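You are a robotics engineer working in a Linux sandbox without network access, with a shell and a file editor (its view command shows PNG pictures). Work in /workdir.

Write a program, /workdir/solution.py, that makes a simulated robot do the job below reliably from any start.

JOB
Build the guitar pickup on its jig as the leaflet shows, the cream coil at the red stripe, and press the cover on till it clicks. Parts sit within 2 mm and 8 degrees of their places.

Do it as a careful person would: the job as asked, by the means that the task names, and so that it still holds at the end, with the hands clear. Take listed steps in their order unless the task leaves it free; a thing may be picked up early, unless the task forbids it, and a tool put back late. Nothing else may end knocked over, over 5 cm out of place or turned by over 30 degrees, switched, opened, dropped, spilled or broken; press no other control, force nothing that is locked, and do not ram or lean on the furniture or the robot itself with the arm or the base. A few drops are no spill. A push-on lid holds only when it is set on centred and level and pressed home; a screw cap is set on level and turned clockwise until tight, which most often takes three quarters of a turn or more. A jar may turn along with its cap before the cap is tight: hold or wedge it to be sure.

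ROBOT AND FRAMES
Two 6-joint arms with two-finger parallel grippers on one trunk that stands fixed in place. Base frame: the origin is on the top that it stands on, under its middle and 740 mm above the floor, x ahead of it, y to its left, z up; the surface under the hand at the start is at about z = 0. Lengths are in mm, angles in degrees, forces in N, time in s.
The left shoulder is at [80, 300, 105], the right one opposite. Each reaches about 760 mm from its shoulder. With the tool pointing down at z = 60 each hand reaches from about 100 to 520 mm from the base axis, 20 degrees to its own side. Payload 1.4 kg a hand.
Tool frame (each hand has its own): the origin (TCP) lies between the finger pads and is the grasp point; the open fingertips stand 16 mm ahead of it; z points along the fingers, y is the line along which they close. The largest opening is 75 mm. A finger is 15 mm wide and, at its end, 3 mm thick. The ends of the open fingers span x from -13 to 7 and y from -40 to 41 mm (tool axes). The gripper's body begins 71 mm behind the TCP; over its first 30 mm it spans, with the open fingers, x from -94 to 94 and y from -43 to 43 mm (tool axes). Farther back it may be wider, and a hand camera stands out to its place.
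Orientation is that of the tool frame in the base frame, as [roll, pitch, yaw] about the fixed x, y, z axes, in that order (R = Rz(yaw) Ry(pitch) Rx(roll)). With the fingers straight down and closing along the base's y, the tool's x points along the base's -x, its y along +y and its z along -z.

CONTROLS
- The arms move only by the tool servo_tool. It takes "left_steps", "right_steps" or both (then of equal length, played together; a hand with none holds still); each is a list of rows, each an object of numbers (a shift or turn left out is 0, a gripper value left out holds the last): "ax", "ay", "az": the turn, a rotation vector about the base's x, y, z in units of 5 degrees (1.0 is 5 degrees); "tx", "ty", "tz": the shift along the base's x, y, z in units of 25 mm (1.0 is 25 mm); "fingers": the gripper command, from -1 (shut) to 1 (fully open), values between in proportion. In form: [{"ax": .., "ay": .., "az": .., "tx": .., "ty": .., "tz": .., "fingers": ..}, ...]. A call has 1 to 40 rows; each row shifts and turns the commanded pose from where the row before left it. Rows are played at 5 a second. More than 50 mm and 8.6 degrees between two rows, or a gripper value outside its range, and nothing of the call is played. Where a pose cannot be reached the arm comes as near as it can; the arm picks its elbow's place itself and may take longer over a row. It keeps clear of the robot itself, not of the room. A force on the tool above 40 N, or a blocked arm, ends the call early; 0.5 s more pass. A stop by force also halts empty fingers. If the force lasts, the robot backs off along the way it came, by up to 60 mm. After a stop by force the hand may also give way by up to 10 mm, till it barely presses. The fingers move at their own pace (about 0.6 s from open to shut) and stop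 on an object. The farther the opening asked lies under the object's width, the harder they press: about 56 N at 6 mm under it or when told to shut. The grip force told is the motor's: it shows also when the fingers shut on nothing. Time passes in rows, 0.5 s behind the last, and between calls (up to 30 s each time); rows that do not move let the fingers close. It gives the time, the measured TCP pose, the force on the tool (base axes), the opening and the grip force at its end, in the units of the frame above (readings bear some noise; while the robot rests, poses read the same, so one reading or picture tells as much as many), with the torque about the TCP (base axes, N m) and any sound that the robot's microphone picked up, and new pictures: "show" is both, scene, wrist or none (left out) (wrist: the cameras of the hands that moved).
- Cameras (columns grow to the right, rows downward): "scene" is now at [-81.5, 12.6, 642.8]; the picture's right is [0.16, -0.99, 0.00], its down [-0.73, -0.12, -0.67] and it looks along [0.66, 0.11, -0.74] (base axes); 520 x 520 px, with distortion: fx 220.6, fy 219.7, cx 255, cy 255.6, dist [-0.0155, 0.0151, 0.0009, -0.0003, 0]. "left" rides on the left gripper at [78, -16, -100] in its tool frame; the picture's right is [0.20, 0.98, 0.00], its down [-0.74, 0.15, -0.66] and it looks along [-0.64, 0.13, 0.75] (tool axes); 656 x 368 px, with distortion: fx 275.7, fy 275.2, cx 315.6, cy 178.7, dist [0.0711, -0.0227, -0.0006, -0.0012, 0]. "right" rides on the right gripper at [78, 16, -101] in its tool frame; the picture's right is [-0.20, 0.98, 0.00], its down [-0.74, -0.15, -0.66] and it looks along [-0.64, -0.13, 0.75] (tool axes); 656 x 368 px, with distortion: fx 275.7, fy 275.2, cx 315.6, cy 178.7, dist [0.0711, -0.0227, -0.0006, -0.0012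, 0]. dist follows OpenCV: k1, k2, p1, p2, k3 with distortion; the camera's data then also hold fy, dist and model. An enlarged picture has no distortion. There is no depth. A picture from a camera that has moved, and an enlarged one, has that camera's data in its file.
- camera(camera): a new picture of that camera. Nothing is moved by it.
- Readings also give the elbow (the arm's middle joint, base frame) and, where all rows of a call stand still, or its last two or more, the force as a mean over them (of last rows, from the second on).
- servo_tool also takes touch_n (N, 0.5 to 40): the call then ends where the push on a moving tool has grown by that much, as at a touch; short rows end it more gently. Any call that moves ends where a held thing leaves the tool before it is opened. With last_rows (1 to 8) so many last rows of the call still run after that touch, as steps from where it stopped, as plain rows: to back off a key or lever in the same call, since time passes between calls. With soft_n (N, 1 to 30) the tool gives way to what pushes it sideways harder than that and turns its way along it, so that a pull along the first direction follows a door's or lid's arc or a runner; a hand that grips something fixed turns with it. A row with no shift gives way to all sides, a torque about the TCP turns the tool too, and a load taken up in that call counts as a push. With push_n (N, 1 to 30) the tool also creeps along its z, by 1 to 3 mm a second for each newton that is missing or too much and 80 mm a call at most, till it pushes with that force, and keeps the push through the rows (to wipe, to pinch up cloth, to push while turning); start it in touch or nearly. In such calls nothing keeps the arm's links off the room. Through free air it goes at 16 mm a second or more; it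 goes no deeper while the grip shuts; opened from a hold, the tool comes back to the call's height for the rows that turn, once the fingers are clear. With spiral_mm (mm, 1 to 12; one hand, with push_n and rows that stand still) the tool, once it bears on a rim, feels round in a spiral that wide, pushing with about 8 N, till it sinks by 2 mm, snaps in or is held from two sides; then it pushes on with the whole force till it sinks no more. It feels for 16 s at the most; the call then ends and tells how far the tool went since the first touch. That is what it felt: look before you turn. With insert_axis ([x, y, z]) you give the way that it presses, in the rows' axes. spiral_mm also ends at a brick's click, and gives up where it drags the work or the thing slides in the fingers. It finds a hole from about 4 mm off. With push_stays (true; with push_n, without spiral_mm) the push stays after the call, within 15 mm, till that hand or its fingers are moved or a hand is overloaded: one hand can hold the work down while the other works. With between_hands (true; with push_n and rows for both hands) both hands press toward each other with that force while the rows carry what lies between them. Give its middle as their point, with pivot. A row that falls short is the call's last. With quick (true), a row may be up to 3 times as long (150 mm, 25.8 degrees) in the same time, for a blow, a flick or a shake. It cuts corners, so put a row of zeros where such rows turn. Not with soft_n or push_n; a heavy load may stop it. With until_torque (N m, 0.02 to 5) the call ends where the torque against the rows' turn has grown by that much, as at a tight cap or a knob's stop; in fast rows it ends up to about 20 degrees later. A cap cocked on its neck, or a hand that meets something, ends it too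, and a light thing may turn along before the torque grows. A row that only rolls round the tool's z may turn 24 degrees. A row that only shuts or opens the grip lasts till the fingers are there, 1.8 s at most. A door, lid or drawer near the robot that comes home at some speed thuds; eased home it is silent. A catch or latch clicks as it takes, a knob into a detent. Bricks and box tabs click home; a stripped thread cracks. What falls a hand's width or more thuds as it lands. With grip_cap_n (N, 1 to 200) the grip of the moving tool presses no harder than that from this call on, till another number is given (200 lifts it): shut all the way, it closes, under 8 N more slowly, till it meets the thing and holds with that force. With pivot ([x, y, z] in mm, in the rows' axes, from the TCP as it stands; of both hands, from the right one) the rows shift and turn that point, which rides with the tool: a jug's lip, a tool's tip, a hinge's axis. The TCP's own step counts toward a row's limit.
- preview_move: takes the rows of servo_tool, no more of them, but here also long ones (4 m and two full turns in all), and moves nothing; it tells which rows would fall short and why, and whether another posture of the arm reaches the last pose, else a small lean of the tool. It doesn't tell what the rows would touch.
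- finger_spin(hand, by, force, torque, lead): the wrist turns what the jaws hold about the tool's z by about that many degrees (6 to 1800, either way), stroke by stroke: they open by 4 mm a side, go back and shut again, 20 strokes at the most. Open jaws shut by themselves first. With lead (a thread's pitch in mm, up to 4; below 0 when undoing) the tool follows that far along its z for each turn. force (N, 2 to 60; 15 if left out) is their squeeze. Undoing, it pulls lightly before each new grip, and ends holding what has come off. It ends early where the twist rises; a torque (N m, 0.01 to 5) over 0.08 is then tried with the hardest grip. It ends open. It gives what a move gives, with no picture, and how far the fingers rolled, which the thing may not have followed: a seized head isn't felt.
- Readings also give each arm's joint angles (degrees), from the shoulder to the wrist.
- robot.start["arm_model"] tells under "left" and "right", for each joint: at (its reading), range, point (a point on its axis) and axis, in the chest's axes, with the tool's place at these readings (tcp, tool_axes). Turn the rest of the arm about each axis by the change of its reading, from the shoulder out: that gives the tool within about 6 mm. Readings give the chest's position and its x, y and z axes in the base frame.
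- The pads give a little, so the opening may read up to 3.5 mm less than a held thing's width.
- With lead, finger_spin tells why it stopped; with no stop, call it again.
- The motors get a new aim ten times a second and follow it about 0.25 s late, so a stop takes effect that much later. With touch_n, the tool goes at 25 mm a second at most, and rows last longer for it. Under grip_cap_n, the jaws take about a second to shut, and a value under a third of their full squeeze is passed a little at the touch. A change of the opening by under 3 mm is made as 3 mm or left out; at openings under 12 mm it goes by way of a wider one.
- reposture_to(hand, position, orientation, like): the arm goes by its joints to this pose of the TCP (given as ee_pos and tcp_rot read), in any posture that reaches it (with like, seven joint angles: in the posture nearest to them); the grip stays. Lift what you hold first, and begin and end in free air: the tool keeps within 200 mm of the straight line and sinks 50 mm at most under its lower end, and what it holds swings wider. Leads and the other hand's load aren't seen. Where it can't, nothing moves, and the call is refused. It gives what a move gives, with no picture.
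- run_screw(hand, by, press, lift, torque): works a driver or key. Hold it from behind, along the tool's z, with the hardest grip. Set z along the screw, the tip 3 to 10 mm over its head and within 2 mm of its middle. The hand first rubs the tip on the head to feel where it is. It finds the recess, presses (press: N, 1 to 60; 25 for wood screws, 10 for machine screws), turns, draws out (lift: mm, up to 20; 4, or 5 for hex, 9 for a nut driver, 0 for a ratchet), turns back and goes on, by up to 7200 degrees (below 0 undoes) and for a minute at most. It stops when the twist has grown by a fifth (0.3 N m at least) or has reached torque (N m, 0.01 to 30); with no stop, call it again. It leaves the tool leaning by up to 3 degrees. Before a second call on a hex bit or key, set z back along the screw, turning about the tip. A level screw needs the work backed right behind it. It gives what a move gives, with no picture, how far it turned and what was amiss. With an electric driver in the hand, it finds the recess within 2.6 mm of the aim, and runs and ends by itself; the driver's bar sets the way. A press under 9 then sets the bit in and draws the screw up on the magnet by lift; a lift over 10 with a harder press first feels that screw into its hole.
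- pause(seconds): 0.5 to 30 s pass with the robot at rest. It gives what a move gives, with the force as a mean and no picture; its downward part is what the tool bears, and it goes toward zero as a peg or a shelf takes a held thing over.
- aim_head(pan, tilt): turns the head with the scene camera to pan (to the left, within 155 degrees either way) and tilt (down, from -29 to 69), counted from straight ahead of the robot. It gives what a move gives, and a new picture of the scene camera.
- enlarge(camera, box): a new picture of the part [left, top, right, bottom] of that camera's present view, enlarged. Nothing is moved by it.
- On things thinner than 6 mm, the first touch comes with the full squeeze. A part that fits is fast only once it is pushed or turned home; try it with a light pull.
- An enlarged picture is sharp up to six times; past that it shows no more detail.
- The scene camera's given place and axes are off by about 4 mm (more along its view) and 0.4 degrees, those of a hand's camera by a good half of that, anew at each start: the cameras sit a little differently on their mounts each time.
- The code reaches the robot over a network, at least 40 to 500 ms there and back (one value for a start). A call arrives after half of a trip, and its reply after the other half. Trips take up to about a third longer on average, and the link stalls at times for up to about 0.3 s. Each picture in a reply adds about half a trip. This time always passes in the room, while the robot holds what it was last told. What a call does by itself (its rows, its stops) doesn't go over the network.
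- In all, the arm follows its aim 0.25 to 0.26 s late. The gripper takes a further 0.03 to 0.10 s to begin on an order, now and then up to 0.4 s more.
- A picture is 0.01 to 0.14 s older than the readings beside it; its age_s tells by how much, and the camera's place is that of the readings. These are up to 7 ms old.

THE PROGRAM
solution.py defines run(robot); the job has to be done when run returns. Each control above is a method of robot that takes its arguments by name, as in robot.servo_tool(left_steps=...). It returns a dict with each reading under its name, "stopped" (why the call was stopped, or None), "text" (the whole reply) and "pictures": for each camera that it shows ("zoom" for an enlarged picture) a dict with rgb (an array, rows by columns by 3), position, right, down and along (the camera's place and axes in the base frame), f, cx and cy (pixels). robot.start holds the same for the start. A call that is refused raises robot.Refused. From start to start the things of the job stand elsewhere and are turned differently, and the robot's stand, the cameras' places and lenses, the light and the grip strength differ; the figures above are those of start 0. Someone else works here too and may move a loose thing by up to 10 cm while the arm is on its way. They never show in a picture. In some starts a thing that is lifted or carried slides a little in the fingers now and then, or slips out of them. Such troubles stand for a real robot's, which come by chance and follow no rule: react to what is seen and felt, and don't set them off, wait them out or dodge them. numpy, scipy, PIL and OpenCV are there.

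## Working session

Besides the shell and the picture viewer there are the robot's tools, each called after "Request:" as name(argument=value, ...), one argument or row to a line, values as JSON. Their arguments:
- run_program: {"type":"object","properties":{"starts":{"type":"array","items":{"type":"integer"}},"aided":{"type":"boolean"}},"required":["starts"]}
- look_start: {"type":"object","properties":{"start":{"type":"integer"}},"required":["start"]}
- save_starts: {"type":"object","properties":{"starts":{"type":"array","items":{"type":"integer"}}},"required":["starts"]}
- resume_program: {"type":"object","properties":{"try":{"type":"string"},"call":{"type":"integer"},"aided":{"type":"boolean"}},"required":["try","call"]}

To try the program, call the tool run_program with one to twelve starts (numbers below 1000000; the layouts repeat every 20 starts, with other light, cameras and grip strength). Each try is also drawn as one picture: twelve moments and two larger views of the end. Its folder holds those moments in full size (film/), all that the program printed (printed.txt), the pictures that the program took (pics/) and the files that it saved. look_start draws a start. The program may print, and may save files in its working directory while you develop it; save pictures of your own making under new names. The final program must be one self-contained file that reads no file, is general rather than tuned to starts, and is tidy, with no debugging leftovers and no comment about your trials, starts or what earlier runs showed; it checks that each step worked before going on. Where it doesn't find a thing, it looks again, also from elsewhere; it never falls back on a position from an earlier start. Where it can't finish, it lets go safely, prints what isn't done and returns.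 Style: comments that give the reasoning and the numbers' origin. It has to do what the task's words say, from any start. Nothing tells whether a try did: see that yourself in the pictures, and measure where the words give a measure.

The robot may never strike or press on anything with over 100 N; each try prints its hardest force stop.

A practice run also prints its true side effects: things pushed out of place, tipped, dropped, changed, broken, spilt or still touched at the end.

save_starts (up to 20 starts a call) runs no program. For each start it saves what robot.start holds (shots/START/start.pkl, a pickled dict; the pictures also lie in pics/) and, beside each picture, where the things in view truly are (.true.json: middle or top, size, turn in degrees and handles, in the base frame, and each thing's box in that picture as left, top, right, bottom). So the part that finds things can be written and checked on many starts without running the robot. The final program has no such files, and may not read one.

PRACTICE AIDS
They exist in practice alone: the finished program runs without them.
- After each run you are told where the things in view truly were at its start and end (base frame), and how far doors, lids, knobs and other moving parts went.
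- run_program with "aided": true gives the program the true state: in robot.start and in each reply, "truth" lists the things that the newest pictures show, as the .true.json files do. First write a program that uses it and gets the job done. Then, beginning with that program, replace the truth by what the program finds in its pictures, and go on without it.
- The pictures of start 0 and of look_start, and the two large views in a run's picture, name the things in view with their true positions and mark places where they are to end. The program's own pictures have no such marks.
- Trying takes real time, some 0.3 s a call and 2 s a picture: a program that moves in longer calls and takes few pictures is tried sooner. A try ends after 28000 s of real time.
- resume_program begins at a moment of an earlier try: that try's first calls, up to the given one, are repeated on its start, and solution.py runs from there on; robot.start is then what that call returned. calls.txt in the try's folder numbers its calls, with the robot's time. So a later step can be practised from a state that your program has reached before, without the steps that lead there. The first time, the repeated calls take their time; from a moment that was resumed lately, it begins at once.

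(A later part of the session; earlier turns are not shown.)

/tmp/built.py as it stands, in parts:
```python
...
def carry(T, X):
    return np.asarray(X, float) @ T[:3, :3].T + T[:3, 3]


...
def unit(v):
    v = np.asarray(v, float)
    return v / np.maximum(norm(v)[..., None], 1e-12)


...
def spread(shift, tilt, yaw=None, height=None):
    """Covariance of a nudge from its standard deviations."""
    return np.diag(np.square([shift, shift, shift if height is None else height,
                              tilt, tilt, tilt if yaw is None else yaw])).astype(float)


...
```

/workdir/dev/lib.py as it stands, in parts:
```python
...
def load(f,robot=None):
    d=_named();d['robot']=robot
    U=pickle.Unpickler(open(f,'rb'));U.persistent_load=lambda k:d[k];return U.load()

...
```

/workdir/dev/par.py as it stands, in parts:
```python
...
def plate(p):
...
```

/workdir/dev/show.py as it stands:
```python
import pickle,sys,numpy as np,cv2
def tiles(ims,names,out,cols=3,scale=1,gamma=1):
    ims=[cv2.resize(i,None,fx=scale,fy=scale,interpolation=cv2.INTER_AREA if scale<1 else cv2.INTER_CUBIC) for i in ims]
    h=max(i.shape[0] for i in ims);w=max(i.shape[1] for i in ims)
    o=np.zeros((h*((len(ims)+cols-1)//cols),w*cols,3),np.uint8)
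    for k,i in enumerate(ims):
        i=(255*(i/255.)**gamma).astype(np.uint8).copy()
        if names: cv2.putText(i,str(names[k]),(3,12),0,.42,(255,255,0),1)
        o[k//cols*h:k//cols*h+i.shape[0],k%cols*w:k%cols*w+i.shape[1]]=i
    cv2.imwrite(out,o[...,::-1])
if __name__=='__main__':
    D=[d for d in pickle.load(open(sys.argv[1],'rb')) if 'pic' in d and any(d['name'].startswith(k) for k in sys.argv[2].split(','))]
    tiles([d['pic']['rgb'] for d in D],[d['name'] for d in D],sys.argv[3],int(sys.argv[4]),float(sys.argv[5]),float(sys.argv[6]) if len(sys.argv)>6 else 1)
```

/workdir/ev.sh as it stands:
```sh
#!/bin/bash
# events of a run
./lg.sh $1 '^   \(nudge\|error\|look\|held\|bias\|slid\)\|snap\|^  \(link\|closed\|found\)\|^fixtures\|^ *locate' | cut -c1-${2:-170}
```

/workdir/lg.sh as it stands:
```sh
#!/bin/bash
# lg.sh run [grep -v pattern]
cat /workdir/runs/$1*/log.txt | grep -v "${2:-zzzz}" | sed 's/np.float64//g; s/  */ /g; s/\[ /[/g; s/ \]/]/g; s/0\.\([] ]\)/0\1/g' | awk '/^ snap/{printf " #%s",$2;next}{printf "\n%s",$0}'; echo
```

```bash
cd /workdir; ./ev.sh 030_start1/ 140 | sed 's/ cpu [0-9]*//' | grep -B6 -A8 'does not go in'; echo; ./ev.sh 030_start8 140 | sed 's/ cpu [0-9]*//' | grep -B5 -A7 'TROUBLE th[ie].* \(other\|seen\)'
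```

```text
== 3 spacer try 0 call 107 t 149.9
grip spacer [294.01 233.59 22.93] [0 0 1.] True left cost 0.0 4.0 11.0 tool [0.99 -0.17 0 0 -0 -1.]
 PLACED [-0.29 0.26 -0.07 0.09 -0.03 0.29] 0.9
== 4 cream coil try 0 call 150 t 198.0
grip bobbin [390.84 188.36 12.95] [0.09 0.36 0.93] True left cost 1.0 66.7 73.7 tool [-0.15 0.99 0.09 -0.1 0.07 -0.99]
TROUBLE this is the other coil call 165
== 4 cream coil try 1 call 165 t 217.9
ASIDE [210 80 8.66] [0 -0.37 0.93]
MAP bob0.72 boc0.46 co 0.74 pog0.78 pog0.76 pog0.74 pos0.68 pog0.67 pos0.65 pos0.60 pog0.60 pos0.59 pos0.54 pog0.49 pos0.37
 PLACED [0.23 -0.25 0.09 0.01 -0.32 -0.2] 0.4
grip bobbin [210.09 78.89 5.52] [-0 0 1.] True left cost 0.0 66.7 73.7 tool [0.01 1. 0 0 0 -1.]
 PLACED [-0.94 -0.01 0.43 0.02 -0.36 0.13] 0.86
== 5 black coil try 0 call 220 t 294.3
--
== 14 gold pole try 0 call 503 t 688.5
grip pole [333.94 -189.72 21.] [-0 -0 1.] True right cost 0.0 4.76 11.76 tool [-0.26 0.97 0 -0 -0 -1.]
 revised True [-0.38 -0.2 -0.01 0 -0.01 -0.44] [('gold', (0.76), np.float32(1.16))]
 PLACED [-0.02 -0.04 0.04 0.14 -0.07 -0] 0.81
 filling 0.59 1.05 0.13
TROUBLE the part is not to be seen in its place call 547
== 14 gold pole try 1 call 547 t 746.5
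MAP co 0.75 pog0.74 pog0.67 pog0.60 pos0.36
 PLACED [-0.01 -0.01 -0.08 0.06 -0.02 -0] 0.65
 filling 0.38 1.32 0.33
== 15 gold pole try 0 call 562 t 767.1
grip pole [223.15 -97.78 21.] [0 0 1.] True left cost 0.0 4.76 11.76 tool [0.97 -0.26 0 0 0 -1.]
 revised True [-0.4 -0.07 -0 -0.08 -0.01 0.14] [('gold', (0.76), np.float32(1.09)), ('gold', (0.47), np.float32(1.16))]
--
grip pole [393.85 -120.86 9.] [-0 -0 1.] True right cost 0.0 4.76 11.76 tool [0 1. 0 -0 -0 -1.]
 revised True [-0.46 0.2 -0 0 -0.01 0.65] [('gold', (0.62), np.float32(1.05))]
AGAIN
 PLACED [0.05 0.04 -0.1 -0.14 0.15 -0] 0.8
 filling 0.53 1.28 0.17
TROUBLE the part is not to be seen in its place call 661
== 17 gold pole try 1 call 661 t 893.5
MAP co 0.75 pos0.36
 PLACED [0.02 0.04 -0.1 -0.11 0.08 -0] 0.74
 filling 0.41 1.46 0.31
== 18 cover try 0 call 676 t 913.4
grip cover [378.85 -175.85 21.78] [-0 0 1.] True right cost 0.5 39.0 46.0 tool [-0.98 0.22 0 0.03 0.13 -0.99]
STOPPED None 44.5 [0.0, -0.5, 19.8] [0.52 -3.47 9.93 -10.13 0.57 0.76] t: 970.9cat: '/workdir/runs/030_start1/*/log.txt': No such file or directory
```

```bash
cd /workdir; sed -i 's#runs/$1\*/log.txt#runs/$1/log.txt#' lg.sh; ./ev.sh 030_start1 140 | sed 's/ cpu [0-9]*//' | grep -B6 -A8 'does not go in'; ./lg.sh 030_start1 'bias\|nudge\|look' | grep -B32 'does not go in' | cut -c1-110; grep -h filling runs/030*/log.txt runs/028*/log.txt | awk '$3>0.5' | sort | awk '{printf "%s %s %s; ",$2,$3,$4}'; ./lg.sh 030_start8 | grep -B3 'other coil' | cut -c1-200
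```

```text
 PLACED [-0 0.25 -0.05 0.07 0.04 -0.09] 0.88
== 4 cream coil try 0 call 117 t 162.9
grip bobbin [224.27 152.74 17.54] [0 -0 1.] True left cost 0.0 66.7 73.7 tool [-0.29 0.96 0 -0 0 -1.]
NOT IN
NOT IN
NOT IN
TROUBLE the part does not go in call 158
== 4 cream coil try 1 call 158 t 214.5
ASIDE [210 -20 5.82] [0 0 1.]
MAP boc0.82 bob0.72 co 0.69 pog0.80 pog0.77 pog0.75 pos0.70 pog0.67 pos0.66 pog0.62 pog0.61 pos0.59 pos0.55 pos0.49
 PLACED [-0.97 -0.39 2.21 -1.19 -16.1 -0.03] 0.43
grip bobbin [211.09 -20.31 5.55] [-0 -0 1.] True right cost 0.0 66.7 73.7 tool [-0 1. 0 -0 0 -1.]
 PLACED [-0.86 0.08 0.56 -0 -0.16 -0.05] 0.88
== 5 black coil try 0 call 207 t 280.8
grip bobbin [406.45 96.86 13.99] [-0.26 0.07 0.96] True left cost 1.7 66.7 73.7 tool [0.95 0.19 -0.26 -0.21 -0.25 -0.95]
 error [6.95 -2.49 -0.27 -0.49 -0.33] h 35.9 miss 14.77
 error [0.76 -1.08 -0.66 0.84 0.06] h 21.6 miss 2.63
 error [-0.78 -0.27 -0.35 1. -0.06] h 17.1 miss 1.66
 held [-0.02 -0.01 0.03 0.04 0.07 0.05] 0.9 296 #55
 error [-0.19 0.08 -0.39 1.78 0.15] h 17.4 miss 1.40
 error [-0.16 -1.25 0.11 0.69 0.18] h 13.6 miss 2.54
 held [-0.02 0 0.04 0 0.08 0.02] 0.9 296 #56
 error [0.07 -1.54 -0 0.75 0.15] h 13.4 miss 3.10
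 error [-0.57 0.44 0.65 0.68 0.14] h 13.5 miss 1.45
 held [0 -0.02 0.02 0.02 0.13 0.03] 0.89 296 #57
 error [-0.01 0.82 0.66 0.7 0.14] h 13.5 miss 1.65
 error [-0.29 0.17 0.51 0.84 0.24] h 13.0 miss 0.76
 held [-0.01 -0.01 0.02 0.06 0.05 0.06] 0.89 296 #58
 error [-0.34 0.09 0.52 0.95 -0.05] h 13.4 miss 0.84
 held [0.02 -0.01 0.01 -0.03 0.17 0.01] 0.91 296 #59
 error [0.18 -0.46 -0.13 0.2 -0.06] h 5.4 miss 0.49
NOT IN
 error [-0.49 0.51 0.33 0.63 -0.05] h 15.1 miss 1.41
 held [-0.01 0 0.02 -0.01 0.08 0.01] 0.88 296 #60
 error [-0.35 0.14 0.28 0.66 -0.13] h 14.1 miss 0.76
 held [0.02 -0.02 0.01 -0.03 0.18 0.01] 0.9 296 #61
 error [-0.06 -0.05 -0.18 0.05 -0.14] h 5.4 miss 0.19
NOT IN
 error [-0.85 0.98 0.47 0.5 -0.14] h 16.5 miss 2.60
 held [-0.01 -0 0.02 0.04 0.12 0.05] 0.89 296 #62
 error [-0.82 0.78 0.46 0.57 -0.15] h 16.0 miss 2.27
 error [-0.68 -0.17 0.4 0.45 -0.18] h 15.7 miss 1.41
 held [-0.01 -0.01 0.03 0.02 0.09 0.04] 0.89 296 #63
 error [-0.3 0.18 0.33 0.42 -0.19] h 15.6 miss 0.73
 held [-0.01 -0.01 0.03 -0.02 0.19 0.03] 0.91 296 #64
 error [0.35 -0.43 -0.39 -0.26 -0.18] h 5.3 miss 0.57
NOT IN
TROUBLE the part does not go in call 158
0.25 0.94 0.63; 0.36 1.43 0.28; 0.37 1.39 0.33; 0.37 1.47 0.32; 0.38 1.32 0.33; 0.38 1.38 0.36; 0.38 1.39 0.33; 0.40 1.39 0.35; 0.40 1.41 0.33; 0.40 1.42 0.28; 0.40 1.52 0.30; 0.41 1.46 0.31; 0.41 1.56 0.29; 0.42 1.52 0.28; 0.43 1.52 0.31; 0.43 1.53 0.30; 0.45 1.53 0.44; 0.53 1.28 0.17; 0.59 1.05 0.13;  held [0.06 -0.01 0.12 0.14 0.26 -0.02] 0.75 299
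 look 0 dbias [0.25 -0.44 0.45 0.37 0.14 -0.08] jig 0.80/222 pole_board 0.91/109 coil_board 0.77/298 baseplate 0.68/202 sd [0.16 0.16 0.14]
 bias left [44. 1. 112. 48. 99. 37.] [-0.33 -0.81 1.1 -0.3 0.57 3.92] #68
TROUBLE this is the other coil call 165
```

```bash
cd /workdir; cat > dev/t_bias.py <<'E'
import sys; sys.path.insert(0,'/workdir/dev')
import os; os.environ['NOSNAP']='1'
from lib import *
import lib; lib.log=lambda *a:0
for f in sorted(glob.glob('/workdir/runs/0[23][089]*/o/*placed.pkl')):
    try: job,arm,part,seat=load(f)
    except Exception as e: continue
    if part.kind is not BOBBIN: continue
    jig=job.table.fixtures[0];plate=job.table.seats[0].part;B=inv(jig.T);v=job.view
    sc=[s for s in job.screens if s[0] is not part]
    fit=Fit({part:spread(1,1,1,1)},[(v,part,sc)],(5,4,3,2.5,2));a=carry(B,part.p)
    part.T=seat.T
    fit2=Fit({part:spread(1,.1,1,.01)},[(v,part,sc)],(5,4,3,2.5,2));b=carry(B,part.p)
    print(f[14:25],arm.hand[0],seat.colour,'plate',carry(B,plate.p),'coil',a,'%.2f'%fit.share[part],'z fixed',b,'%.2f'%fit2.share[part],'eye',unit(carry(B,v.p)-a))
E
python3 dev/t_bias.py
```

```text
028_start0/ l cream plate [-0.38  1.16 33.28] coil [-0.59 -8.68 45.43] 0.92 z fixed [-0.67 -8.27 44.68] 0.77 eye [ 0.11 -0.53  0.84]
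028_start0/ l black plate [-0.41  1.3  33.29] coil [-0.58  9.44 45.14] 0.94 z fixed [-0.63  9.7  44.69] 0.86 eye [ 0.11 -0.48  0.87]
028_start2/ l cream plate [-0.31  1.02 33.24] coil [-0.12 -8.77 45.38] 0.93 z fixed [-0.16 -8.41 44.66] 0.78 eye [ 0.07 -0.52  0.85]
028_start4/ l cream plate [-0.25  1.13 33.3 ] coil [-0.31 -8.85 45.49] 0.92 z fixed [-0.41 -8.42 44.68] 0.78 eye [ 0.07 -0.51  0.86]
028_start4/ l black plate [-0.11  1.09 33.35] coil [ 0.04  9.64 45.24] 0.93 z fixed [-0.    9.95 44.76] 0.85 eye [ 0.08 -0.54  0.84]
028_start6/ r cream plate [ 0.09  0.48 33.17] coil [ 0.56 -8.85 45.03] 0.84 z fixed [ 0.34 -8.76 44.61] 0.81 eye [ 0.48 -0.13  0.87]
028_start6/ r black plate [ 0.32  0.61 33.23] coil [ 0.36  9.06 45.02] 0.95 z fixed [ 0.41  9.36 44.59] 0.76 eye [-0.09 -0.63  0.77]
030_start1/ r cream plate [-0.24  0.82 33.23] coil [-0.34 -9.13 45.35] 0.90 z fixed [-0.29 -8.79 44.62] 0.75 eye [-0.06 -0.49  0.87]
030_start1/ l black plate [-0.31  0.17 33.24] coil [-0.4   9.25 44.94] 0.83 z fixed [-0.44  9.57 44.67] 0.78 eye [ 0.1  -0.71  0.69]
030_start16 l cream plate [-0.25  1.01 33.27] coil [-0.4  -8.61 45.32] 0.94 z fixed [-0.45 -8.29 44.68] 0.82 eye [ 0.08 -0.51  0.86]
030_start19 r cream plate [ 0.35  0.53 33.23] coil [ 0.74 -9.34 45.46] 0.92 z fixed [ 0.84 -8.87 44.63] 0.75 eye [-0.07 -0.52  0.85]
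030_start19 r black plate [ 0.35  1.12 33.31] coil [ 0.41  9.53 45.24] 0.92 z fixed [ 0.48  9.87 44.7 ] 0.82 eye [-0.08 -0.54  0.84]
030_start2/ l cream plate [-0.32  0.38 33.24] coil [-0.6  -8.87 45.52] 0.93 z fixed [-0.66 -8.35 44.62] 0.74 eye [ 0.07 -0.54  0.84]
030_start3/ r cream plate [ 0.38  0.73 33.25] coil [ 0.27 -8.64 45.43] 0.95 z fixed [ 0.34 -8.23 44.66] 0.80 eye [-0.1  -0.51  0.85]
030_start8/ l cream plate [-0.29  1.08 33.14] coil [-0.27 -8.93 45.19] 0.89 z fixed [-0.32 -8.62 44.57] 0.76 eye [ 0.08 -0.52  0.85]
030_start8/ l black plate [-0.54  1.11 33.16] coil [-0.52  9.42 45.05] 0.92 z fixed [-0.54  9.74 44.52] 0.82 eye [ 0.07 -0.51  0.86]
```

```bash
cd /workdir; wc -l dev/src/*; cat dev/src/a_geom.py dev/src/b_parts.py
```

```text
   231 dev/src/a_geom.py
   119 dev/src/b_parts.py
   360 dev/src/c_view.py
   245 dev/src/d_arm.py
   118 dev/src/e_things.py
   149 dev/src/f_plan.py
   351 dev/src/g_find.py
   140 dev/src/h_table.py
   592 dev/src/i_job.py
    11 dev/src/j_run.py
  2316 total
import itertools
from collections import defaultdict

import cv2
import numpy as np
from scipy.linalg import block_diag
from scipy.spatial.transform import Rotation

EX, EY, EZ = np.eye(3)


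# ---------------------------------------------------------------- poses (4 x 4, mm and degrees)

def turn(w):
    """Rotation matrix of a rotation vector given in degrees."""
    return cv2.Rodrigues(np.radians(np.asarray(w, float)))[0]


def turn_of(R):
    return Rotation.from_matrix(R).as_rotvec(degrees=True)


def pose(R=None, p=(0, 0, 0)):
    T = np.eye(4)
    if R is not None:
        T[:3, :3] = R
    T[:3, 3] = p
    return T


def at(x=0.0, y=0.0, z=0.0, yaw=0.0):
    return pose(turn([0, 0, yaw]), (x, y, z))


def inv(T):
    return pose(T[:3, :3].T, -T[:3, :3].T @ T[:3, 3])


def carry(T, X):
    return np.asarray(X, float) @ T[:3, :3].T + T[:3, 3]


def nudged(T, d):
    """T shifted by d[:3] and turned about its own origin by d[3:], in the parent's axes."""
    return pose(turn(d[3:]) @ T[:3, :3], T[:3, 3] + d[:3])


def offset(A, B):
    """The nudge that takes pose B to pose A."""
    return np.r_[A[:3, 3] - B[:3, 3], turn_of(A[:3, :3] @ B[:3, :3].T)]


def norm(v):
    return np.sqrt(np.square(v).sum(-1))


def cross(a, b):
    return a[..., [1, 2, 0]] * b[..., [2, 0, 1]] - a[..., [2, 0, 1]] * b[..., [1, 2, 0]]


def unit(v):
    v = np.asarray(v, float)
    return v / np.maximum(norm(v)[..., None], 1e-12)


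def beside(p, a, b):
    """Distance of a point from the line between a and b."""
    return norm(p - a - np.clip((p - a) @ (b - a) / norm(b - a) ** 2, 0, 1) * (b - a))


def soft(x, none, full):
    return np.clip((x - none) / (full - none), 0, 1)


def angle(u, v):
    return float(np.degrees(np.arccos(np.clip(unit(u) @ unit(v), -1, 1))))


def raised(T, by):
    return pose(T[:3, :3], T[:3, 3] + by * EZ)


def both(R):
    """The rotation R for the shift and the turn of a nudge at once."""
    return block_diag(R, R)


def yaw_of(T):
    return float(np.degrees(np.arctan2(T[1, 0], T[0, 0])))


# ---------------------------------------------------------------- shapes

def rect(length, width, z, r=0.0, x=0.0, y=0.0, n=5):
    """Level outline of a rectangle with corners of radius r, anticlockwise."""
    out = []
    for k, (sx, sy) in enumerate(((1, 1), (-1, 1), (-1, -1), (1, -1))):
        for a in np.radians(90 * k + (np.linspace(0, 90, n) if r else np.zeros(1))):
            out.append((x + sx * (length / 2 - r) + r * np.cos(a), y + sy * (width / 2 - r) + r * np.sin(a), z))
    return np.array(out)


def circle(r, z, x=0.0, y=0.0, n=20):
    a = np.arange(n) * 2 * np.pi / n
    return np.c_[x + r * np.cos(a), y + r * np.sin(a), np.full(n, z)]


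def stadium(length, width, z, n=13):
    a = np.radians(np.linspace(-90, 90, n))
    half = np.c_[(length - width) / 2 + width / 2 * np.cos(a), width / 2 * np.sin(a), np.full(n, z)]
    return np.r_[half, half * [-1, -1, 1]]


class Shape:
    """Convex solids (which hide things and are kept clear of) and points along visible edges.

    An edge point has its place, its direction, the normals of the two faces that meet there, a
    weight, whether the edge is smooth (it then shows only as part of the outline) and the edge's number.
    A patch is a point on a face with the colour that it has."""

    def __init__(self, step):
        self.step, self.solids, self.balls, self.radius = step, [], np.zeros((0, 4)), 0.0
        self.edges, self.corners, self.patches = np.zeros((0, 15)), np.zeros((0, 3)), np.zeros((0, 4))

    def _edge(self, a, b, n1, n2, weight, smooth):
        length = norm(b - a)
        n = max(1, int(length / self.step + 0.47))
        X = a + (np.arange(n)[:, None] + 0.5) / n * (b - a)
        rest = np.r_[unit(b - a), n1, n2, weight * min(1.0, length / self.step), smooth, len(self.edges)]
        self.edges = np.r_[self.edges, np.c_[X, np.tile(rest, (n, 1))]]

    def body(self, *rings, weight=1.0, solid=True, skip=()):
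        """A convex body through level outlines, lowest first; rings in skip show no edge."""
        n = len(rings[0])
        sides = []
        for lo, hi in zip(rings, rings[1:]):
            sides.append(unit(cross(np.roll(hi, -1, 0) - lo, hi - np.roll(lo, -1, 0))))
        faces = [np.tile(-EZ, (n, 1))] + sides + [np.tile(EZ, (n, 1))]
        for k, ring in enumerate(rings if weight else ()):
            for i in range(n):
                if k not in skip:
                    n1, n2 = faces[k][i], faces[k + 1][i]
                    self._edge(ring[i], ring[(i + 1) % n], n1, n2, weight, n1 @ n2 > 0.9)
                if k and norm(ring[i] - rings[k - 1][i]) > 1.75:
                    n1, n2 = faces[k][i - 1], faces[k][i]
                    self._edge(rings[k - 1][i], ring[i], n1, n2, weight, n1 @ n2 > 0.8)
        V = np.vstack(rings)
        self.corners = np.r_[self.corners, V]
        self.radius = float(norm(self.corners).max())
        if solid:
            A = np.vstack(sides + [-EZ, EZ])
            self.solids.append((A, (A @ V.T).max(1), V))
            self.balls = np.r_[self.balls, [[*(V.max(0) + V.min(0)) / 2, norm(np.ptp(V, axis=0)) / 2]]]
        return self

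    def block(self, length, width, z0, z1, x=0.0, y=0.0, **how):
        return self.body(rect(length, width, z0, x=x, y=y), rect(length, width, z1, x=x, y=y), **how)

    def line(self, a, b, normal, weight=1.0):
        self._edge(a, b, normal, normal, weight, False)

    def mark(self, ring, normal=EZ, weight=1.0):
        """A closed line on a face: a hole's rim or a painted patch."""
        for a, b in zip(ring, np.roll(ring, -1, 0)):
            self.line(a, b, normal, weight)
        return self

    def paint(self, ring, colour):
        """Patches of that colour along a closed line."""
        for a, b in zip(ring, np.roll(ring, -1, 0)):
            X = np.linspace(a, b, int(norm(b - a) / (1.5 * self.step)) + 1, endpoint=False)
            self.patches = np.r_[self.patches, np.c_[X + 0.1 * EZ, np.full(len(X), colour)]]
        return self

    def gap(self, X):
        """Distance of points from the solids, below 0 inside (too small off edges and corners)."""
        return np.min([(X @ A.T - b).max(1) for A, b, _ in self.solids], axis=0)

    def hides(self, eye, X, margin):
        """Which points lie behind a solid, as seen from the eye; the solids are grown by margin."""
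        D = X - eye
        hidden = np.zeros(len(X), bool)
        middles = self.balls[:, :3] - eye
        grazed = norm(middles) ** 2 - (unit(D) @ middles.T) ** 2 < (self.balls[:, 3] + 2 + margin) ** 2
        for k in np.flatnonzero(grazed.any(0)):
            A, b, near = *self.solids[k][:2], grazed[:, k] & ~hidden
            rate = D[near] @ A.T
            rate[np.abs(rate) < 1e-9] = 1e-9
            t = (b + margin - A @ eye) / rate
            hidden[near] = np.where(rate < 0, t, 0).max(1) < np.where(rate > 0, t, 1).min(1).clip(None, 1)
        return hidden


class Body:
    """Something with a pose T. It may ride on a carrier; link is then its pose on that."""

    def __init__(self, link, shape=None, carrier=None):
        self.link, self.shape, self.carrier = link, shape, carrier

    @property
    def T(self):
        return self.link if self.carrier is None else self.carrier.T @ self.link

    @T.setter
    def T(self, T):
        self.link = T if self.carrier is None else inv(self.carrier.T) @ T

    @property
    def p(self):
        return self.T[:3, 3]

    def ride(self, carrier):
        T = self.T
        self.carrier = carrier
        self.T = T

    def corners(self):
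        return carry(self.T, self.shape.corners)

    def gap(self, X):
        """Distance of points from the body, as far as it is under 12 mm."""
        gap, near = np.full(len(X), 99.0), np.flatnonzero(norm(X - self.p) < self.shape.radius + 12)
        if len(near):
            gap[near] = self.shape.gap(carry(inv(self.T), X[near]))
        return gap

    def skin(self):
        """Some hundred points on the body's edges and on its solids' upper and lower faces."""
        E = self.shape.edges
        faces = [V + (V.mean(0) - V) * [k, k, 0] for _, _, V in self.shape.solids[:2] for k in (0.5, 1)]
        return carry(self.T, np.vstack([E[::len(E) // 250 + 1, :3]] + faces))
# ---------------------------------------------------------------- the parts
# All sizes were measured by fitting these models to close pictures taken from several sides.
# x runs along a part's length and z up; the jig's red stripe is on its -y side.

SIGNS = (1, -1)
CORNERS = list(itertools.product(SIGNS, SIGNS))
GREY, WOOD, GREEN, RED = range(8, 12)   # a view's colour maps come after its eight edge maps


def jig_shape():
    s = Shape(2.0)
    s.body(rect(124, 75.4, 0), rect(124, 75.4, 13), rect(122.6, 74, 13.65), skip=(0,), weight=0.4)
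    s.block(104, 51.8, 13.65, 21.7)
    s.body(rect(64.6, 29.5, 21.7), rect(64.6, 29.5, 30.7), rect(62.5, 27.4, 32))
    s.mark(rect(90, 8.3, 13.75, y=-31.75), weight=0.5)
    s.paint(rect(85, 3, 13.65, y=-31.75), RED).paint(rect(99, 47, 21.7), WOOD)
    s.paint(rect(112, 55, 13.65, y=2.5)[[0, 1, 2, 1, 0, 3]], GREY)
    for k in SIGNS:
        s.body(*(circle(r, z, 39 * k, n=12) for r, z in ((1.3, 21.7), (1.3, 26), (0.4, 28.1))))
    return s


def board_shape():
    s = Shape(3.0).block(189, 169, 0, BOARD_TOP, skip=(0,), weight=0.3).mark(rect(180, 160, BOARD_TOP))
    s.paint(rect(174, 154, BOARD_TOP), GREEN).paint(rect(184.5, 164.5, BOARD_TOP), WOOD)
    return s.paint(rect(199, 179, 0), GREY)


def coil_board_shape():
    s = board_shape()
    for length, width, top, x, y in ((54, 20, 27.6, -40, 45), (36, 8, 20, 45, 45),
                                     (30, 8.6, 20, 45, -5), (30, 8.6, 20, 45, -50)):
        s.block(length, width, BOARD_TOP, top, x, y, skip=(0,))
    for y in (-5, -50):   # the spacers' blocks tell which way round the board lies
        s.paint(rect(26, 2, 20, x=45, y=y), WOOD).paint(rect(26, 2, BOARD_TOP, x=-45, y=y), GREEN)
    return s


def pole_board_shape():
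    s = board_shape()
    s.body(rect(164, 72, BOARD_TOP, 3.3, y=-35.5), rect(164, 72, 20.1, 3.3, y=-35.5))
    s.paint(rect(158, 66, 20.1, y=-35.5), WOOD).paint(rect(170, 78, BOARD_TOP, y=-35.5), GREEN)
    for x, y in RACK_HOLES:
        s.mark(circle(2.68, 20.1, x, y, 8), weight=3)
    return s


def baseplate_shape():
    """The origin is on the plate's upper face."""
    s = Shape(1.2).block(68, 36.1, -1.2, 0)
    ear = np.array([(32.8, -6), (41, -6), (42.4, -5.4), (43, -4), (43, 4), (42.4, 5.4), (41, 6), (32.8, 6)])

    def stud(length, width, taper, x, y):
        s.body(rect(length, width, 0, x=x, y=y), rect(length - taper, width - taper, 2.1, x=x, y=y), weight=0.4)

    for k in SIGNS:
        s.block(48, 1.2, 0, 1.9, y=17.45 * k, skip=(0,), weight=0.6)
        s.block(60, 1, -4.9, -1.2, y=17.5 * k, skip=(1,), weight=0.6)
        s.block(1.2, 12, -10.8, -1.2, x=33.4 * k, skip=(1,))
        s.body(*(np.c_[k * ear, np.full(8, z)] for z in (-10.8, -9.6)))
        s.mark(circle(1.65, -9.6, 39 * k, n=12), weight=2)
        stud(2.15, 8.2, 1.3, 30.4 * k, 0)
    for a, b in CORNERS:
        s.body(*(circle(r, z, 20 * a, 9 * b, 12) for r, z in ((1.1, 0), (1.1, 8.7), (0.33, 10.75))), weight=1.5)
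        stud(3.7, 5.7, 1.9, 10 * a, 9.4 * b)
        stud(2.35, 3.5, 1.3, 29.5 * a, 14.75 * b)
    return s


def bobbin_shape():
    s = Shape(1.2)
    s.body(stadium(66.7, 17.3, 4.05), stadium(66.7, 17.3, 5.52))
    s.body(stadium(66.7, 17.3, -5.52), stadium(66.7, 17.3, -4.05))
    s.body(stadium(65.5, 16.1, -4.05), stadium(65.5, 16.1, 4.05), weight=0.4)
    for side in SIGNS:
        for x in HOLES:
            s.mark(circle(2.54, 5.52 * side, x, n=14), side * EZ)
        for k in SIGNS:
            s.mark(circle(1.33, 5.52 * side, 20 * k, n=8), side * EZ)
    return s


def cover_shape():
    """A frame: its outline gives the edges, its four walls and its rim are the solids."""
    h = 9.77
    s = Shape(1.5).body(rect(71, 39, -h, 2.1), rect(71, 39, h, 2.1), solid=False)
    s.mark(rect(63, 32, h, 6, n=7))
    foot = rect(69, 37, -h)
    for a, b in zip(foot, np.roll(foot, -1, 0)):
        s.line(a, b, cross(EZ, unit(b - a)), weight=0.5)
    for k in SIGNS:
        s.block(69, 1, -h, h, y=19 * k, weight=0).block(1, 37, -h, h, x=35 * k, weight=0)
        s.block(69, 3.5, h - 0.8, h, y=17.75 * k, weight=0).block(4, 37, h - 0.8, h, x=33.5 * k, weight=0)
    return s


def pole_shape():
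    s = Shape(0.7).body(*(circle(r, z) for r, z in ((1.8, -9), (2.38, -8.38), (2.38, 8.38), (1.8, 9))))
    s.edges[np.abs(s.edges[:, 2]) < 8.3, 12] = 0.55   # its side mirrors what is round it, so its ends show best
    return s


def finger_shape(side):
    """In tool axes with the grip shut: a wedge whose edge is straight on the camera's side."""
    def ring(back, thick):
        far = FINGER_EDGE - 11 - 0.92 * min(back, 36.5)
        return rect(FINGER_EDGE - far, thick - 0.4, TIP - back, x=(FINGER_EDGE + far) / 2, y=side * (thick + 0.4) / 2)
    s = Shape(1.0).body(ring(27.3, 8.15), ring(1, 3.35), ring(0, 2.6), skip=(0, 1))
    s.body(ring(36.5, 11.7), ring(27.3, 8.15), skip=(0, 1))
    return s.body(ring(87, 28), ring(36.5, 11.7), weight=0)


BOARD_TOP = 12.0
HOLES = 10.0 * (np.arange(6) - 2.5)
RACK_HOLES = list(itertools.product(2.6 * HOLES, (-55.5, -15.5)))
TIP = 16.0            # the fingertips, along the tool's z
FINGER_EDGE = 5.5     # the fingers' straight edge, along the tool's x
FINGERS = [finger_shape(side) for side in SIGNS]
PALM = Shape(1.0).block(100, 190, -110, -66, x=-44, weight=0)   # the gripper's body, as far as it hides things
```

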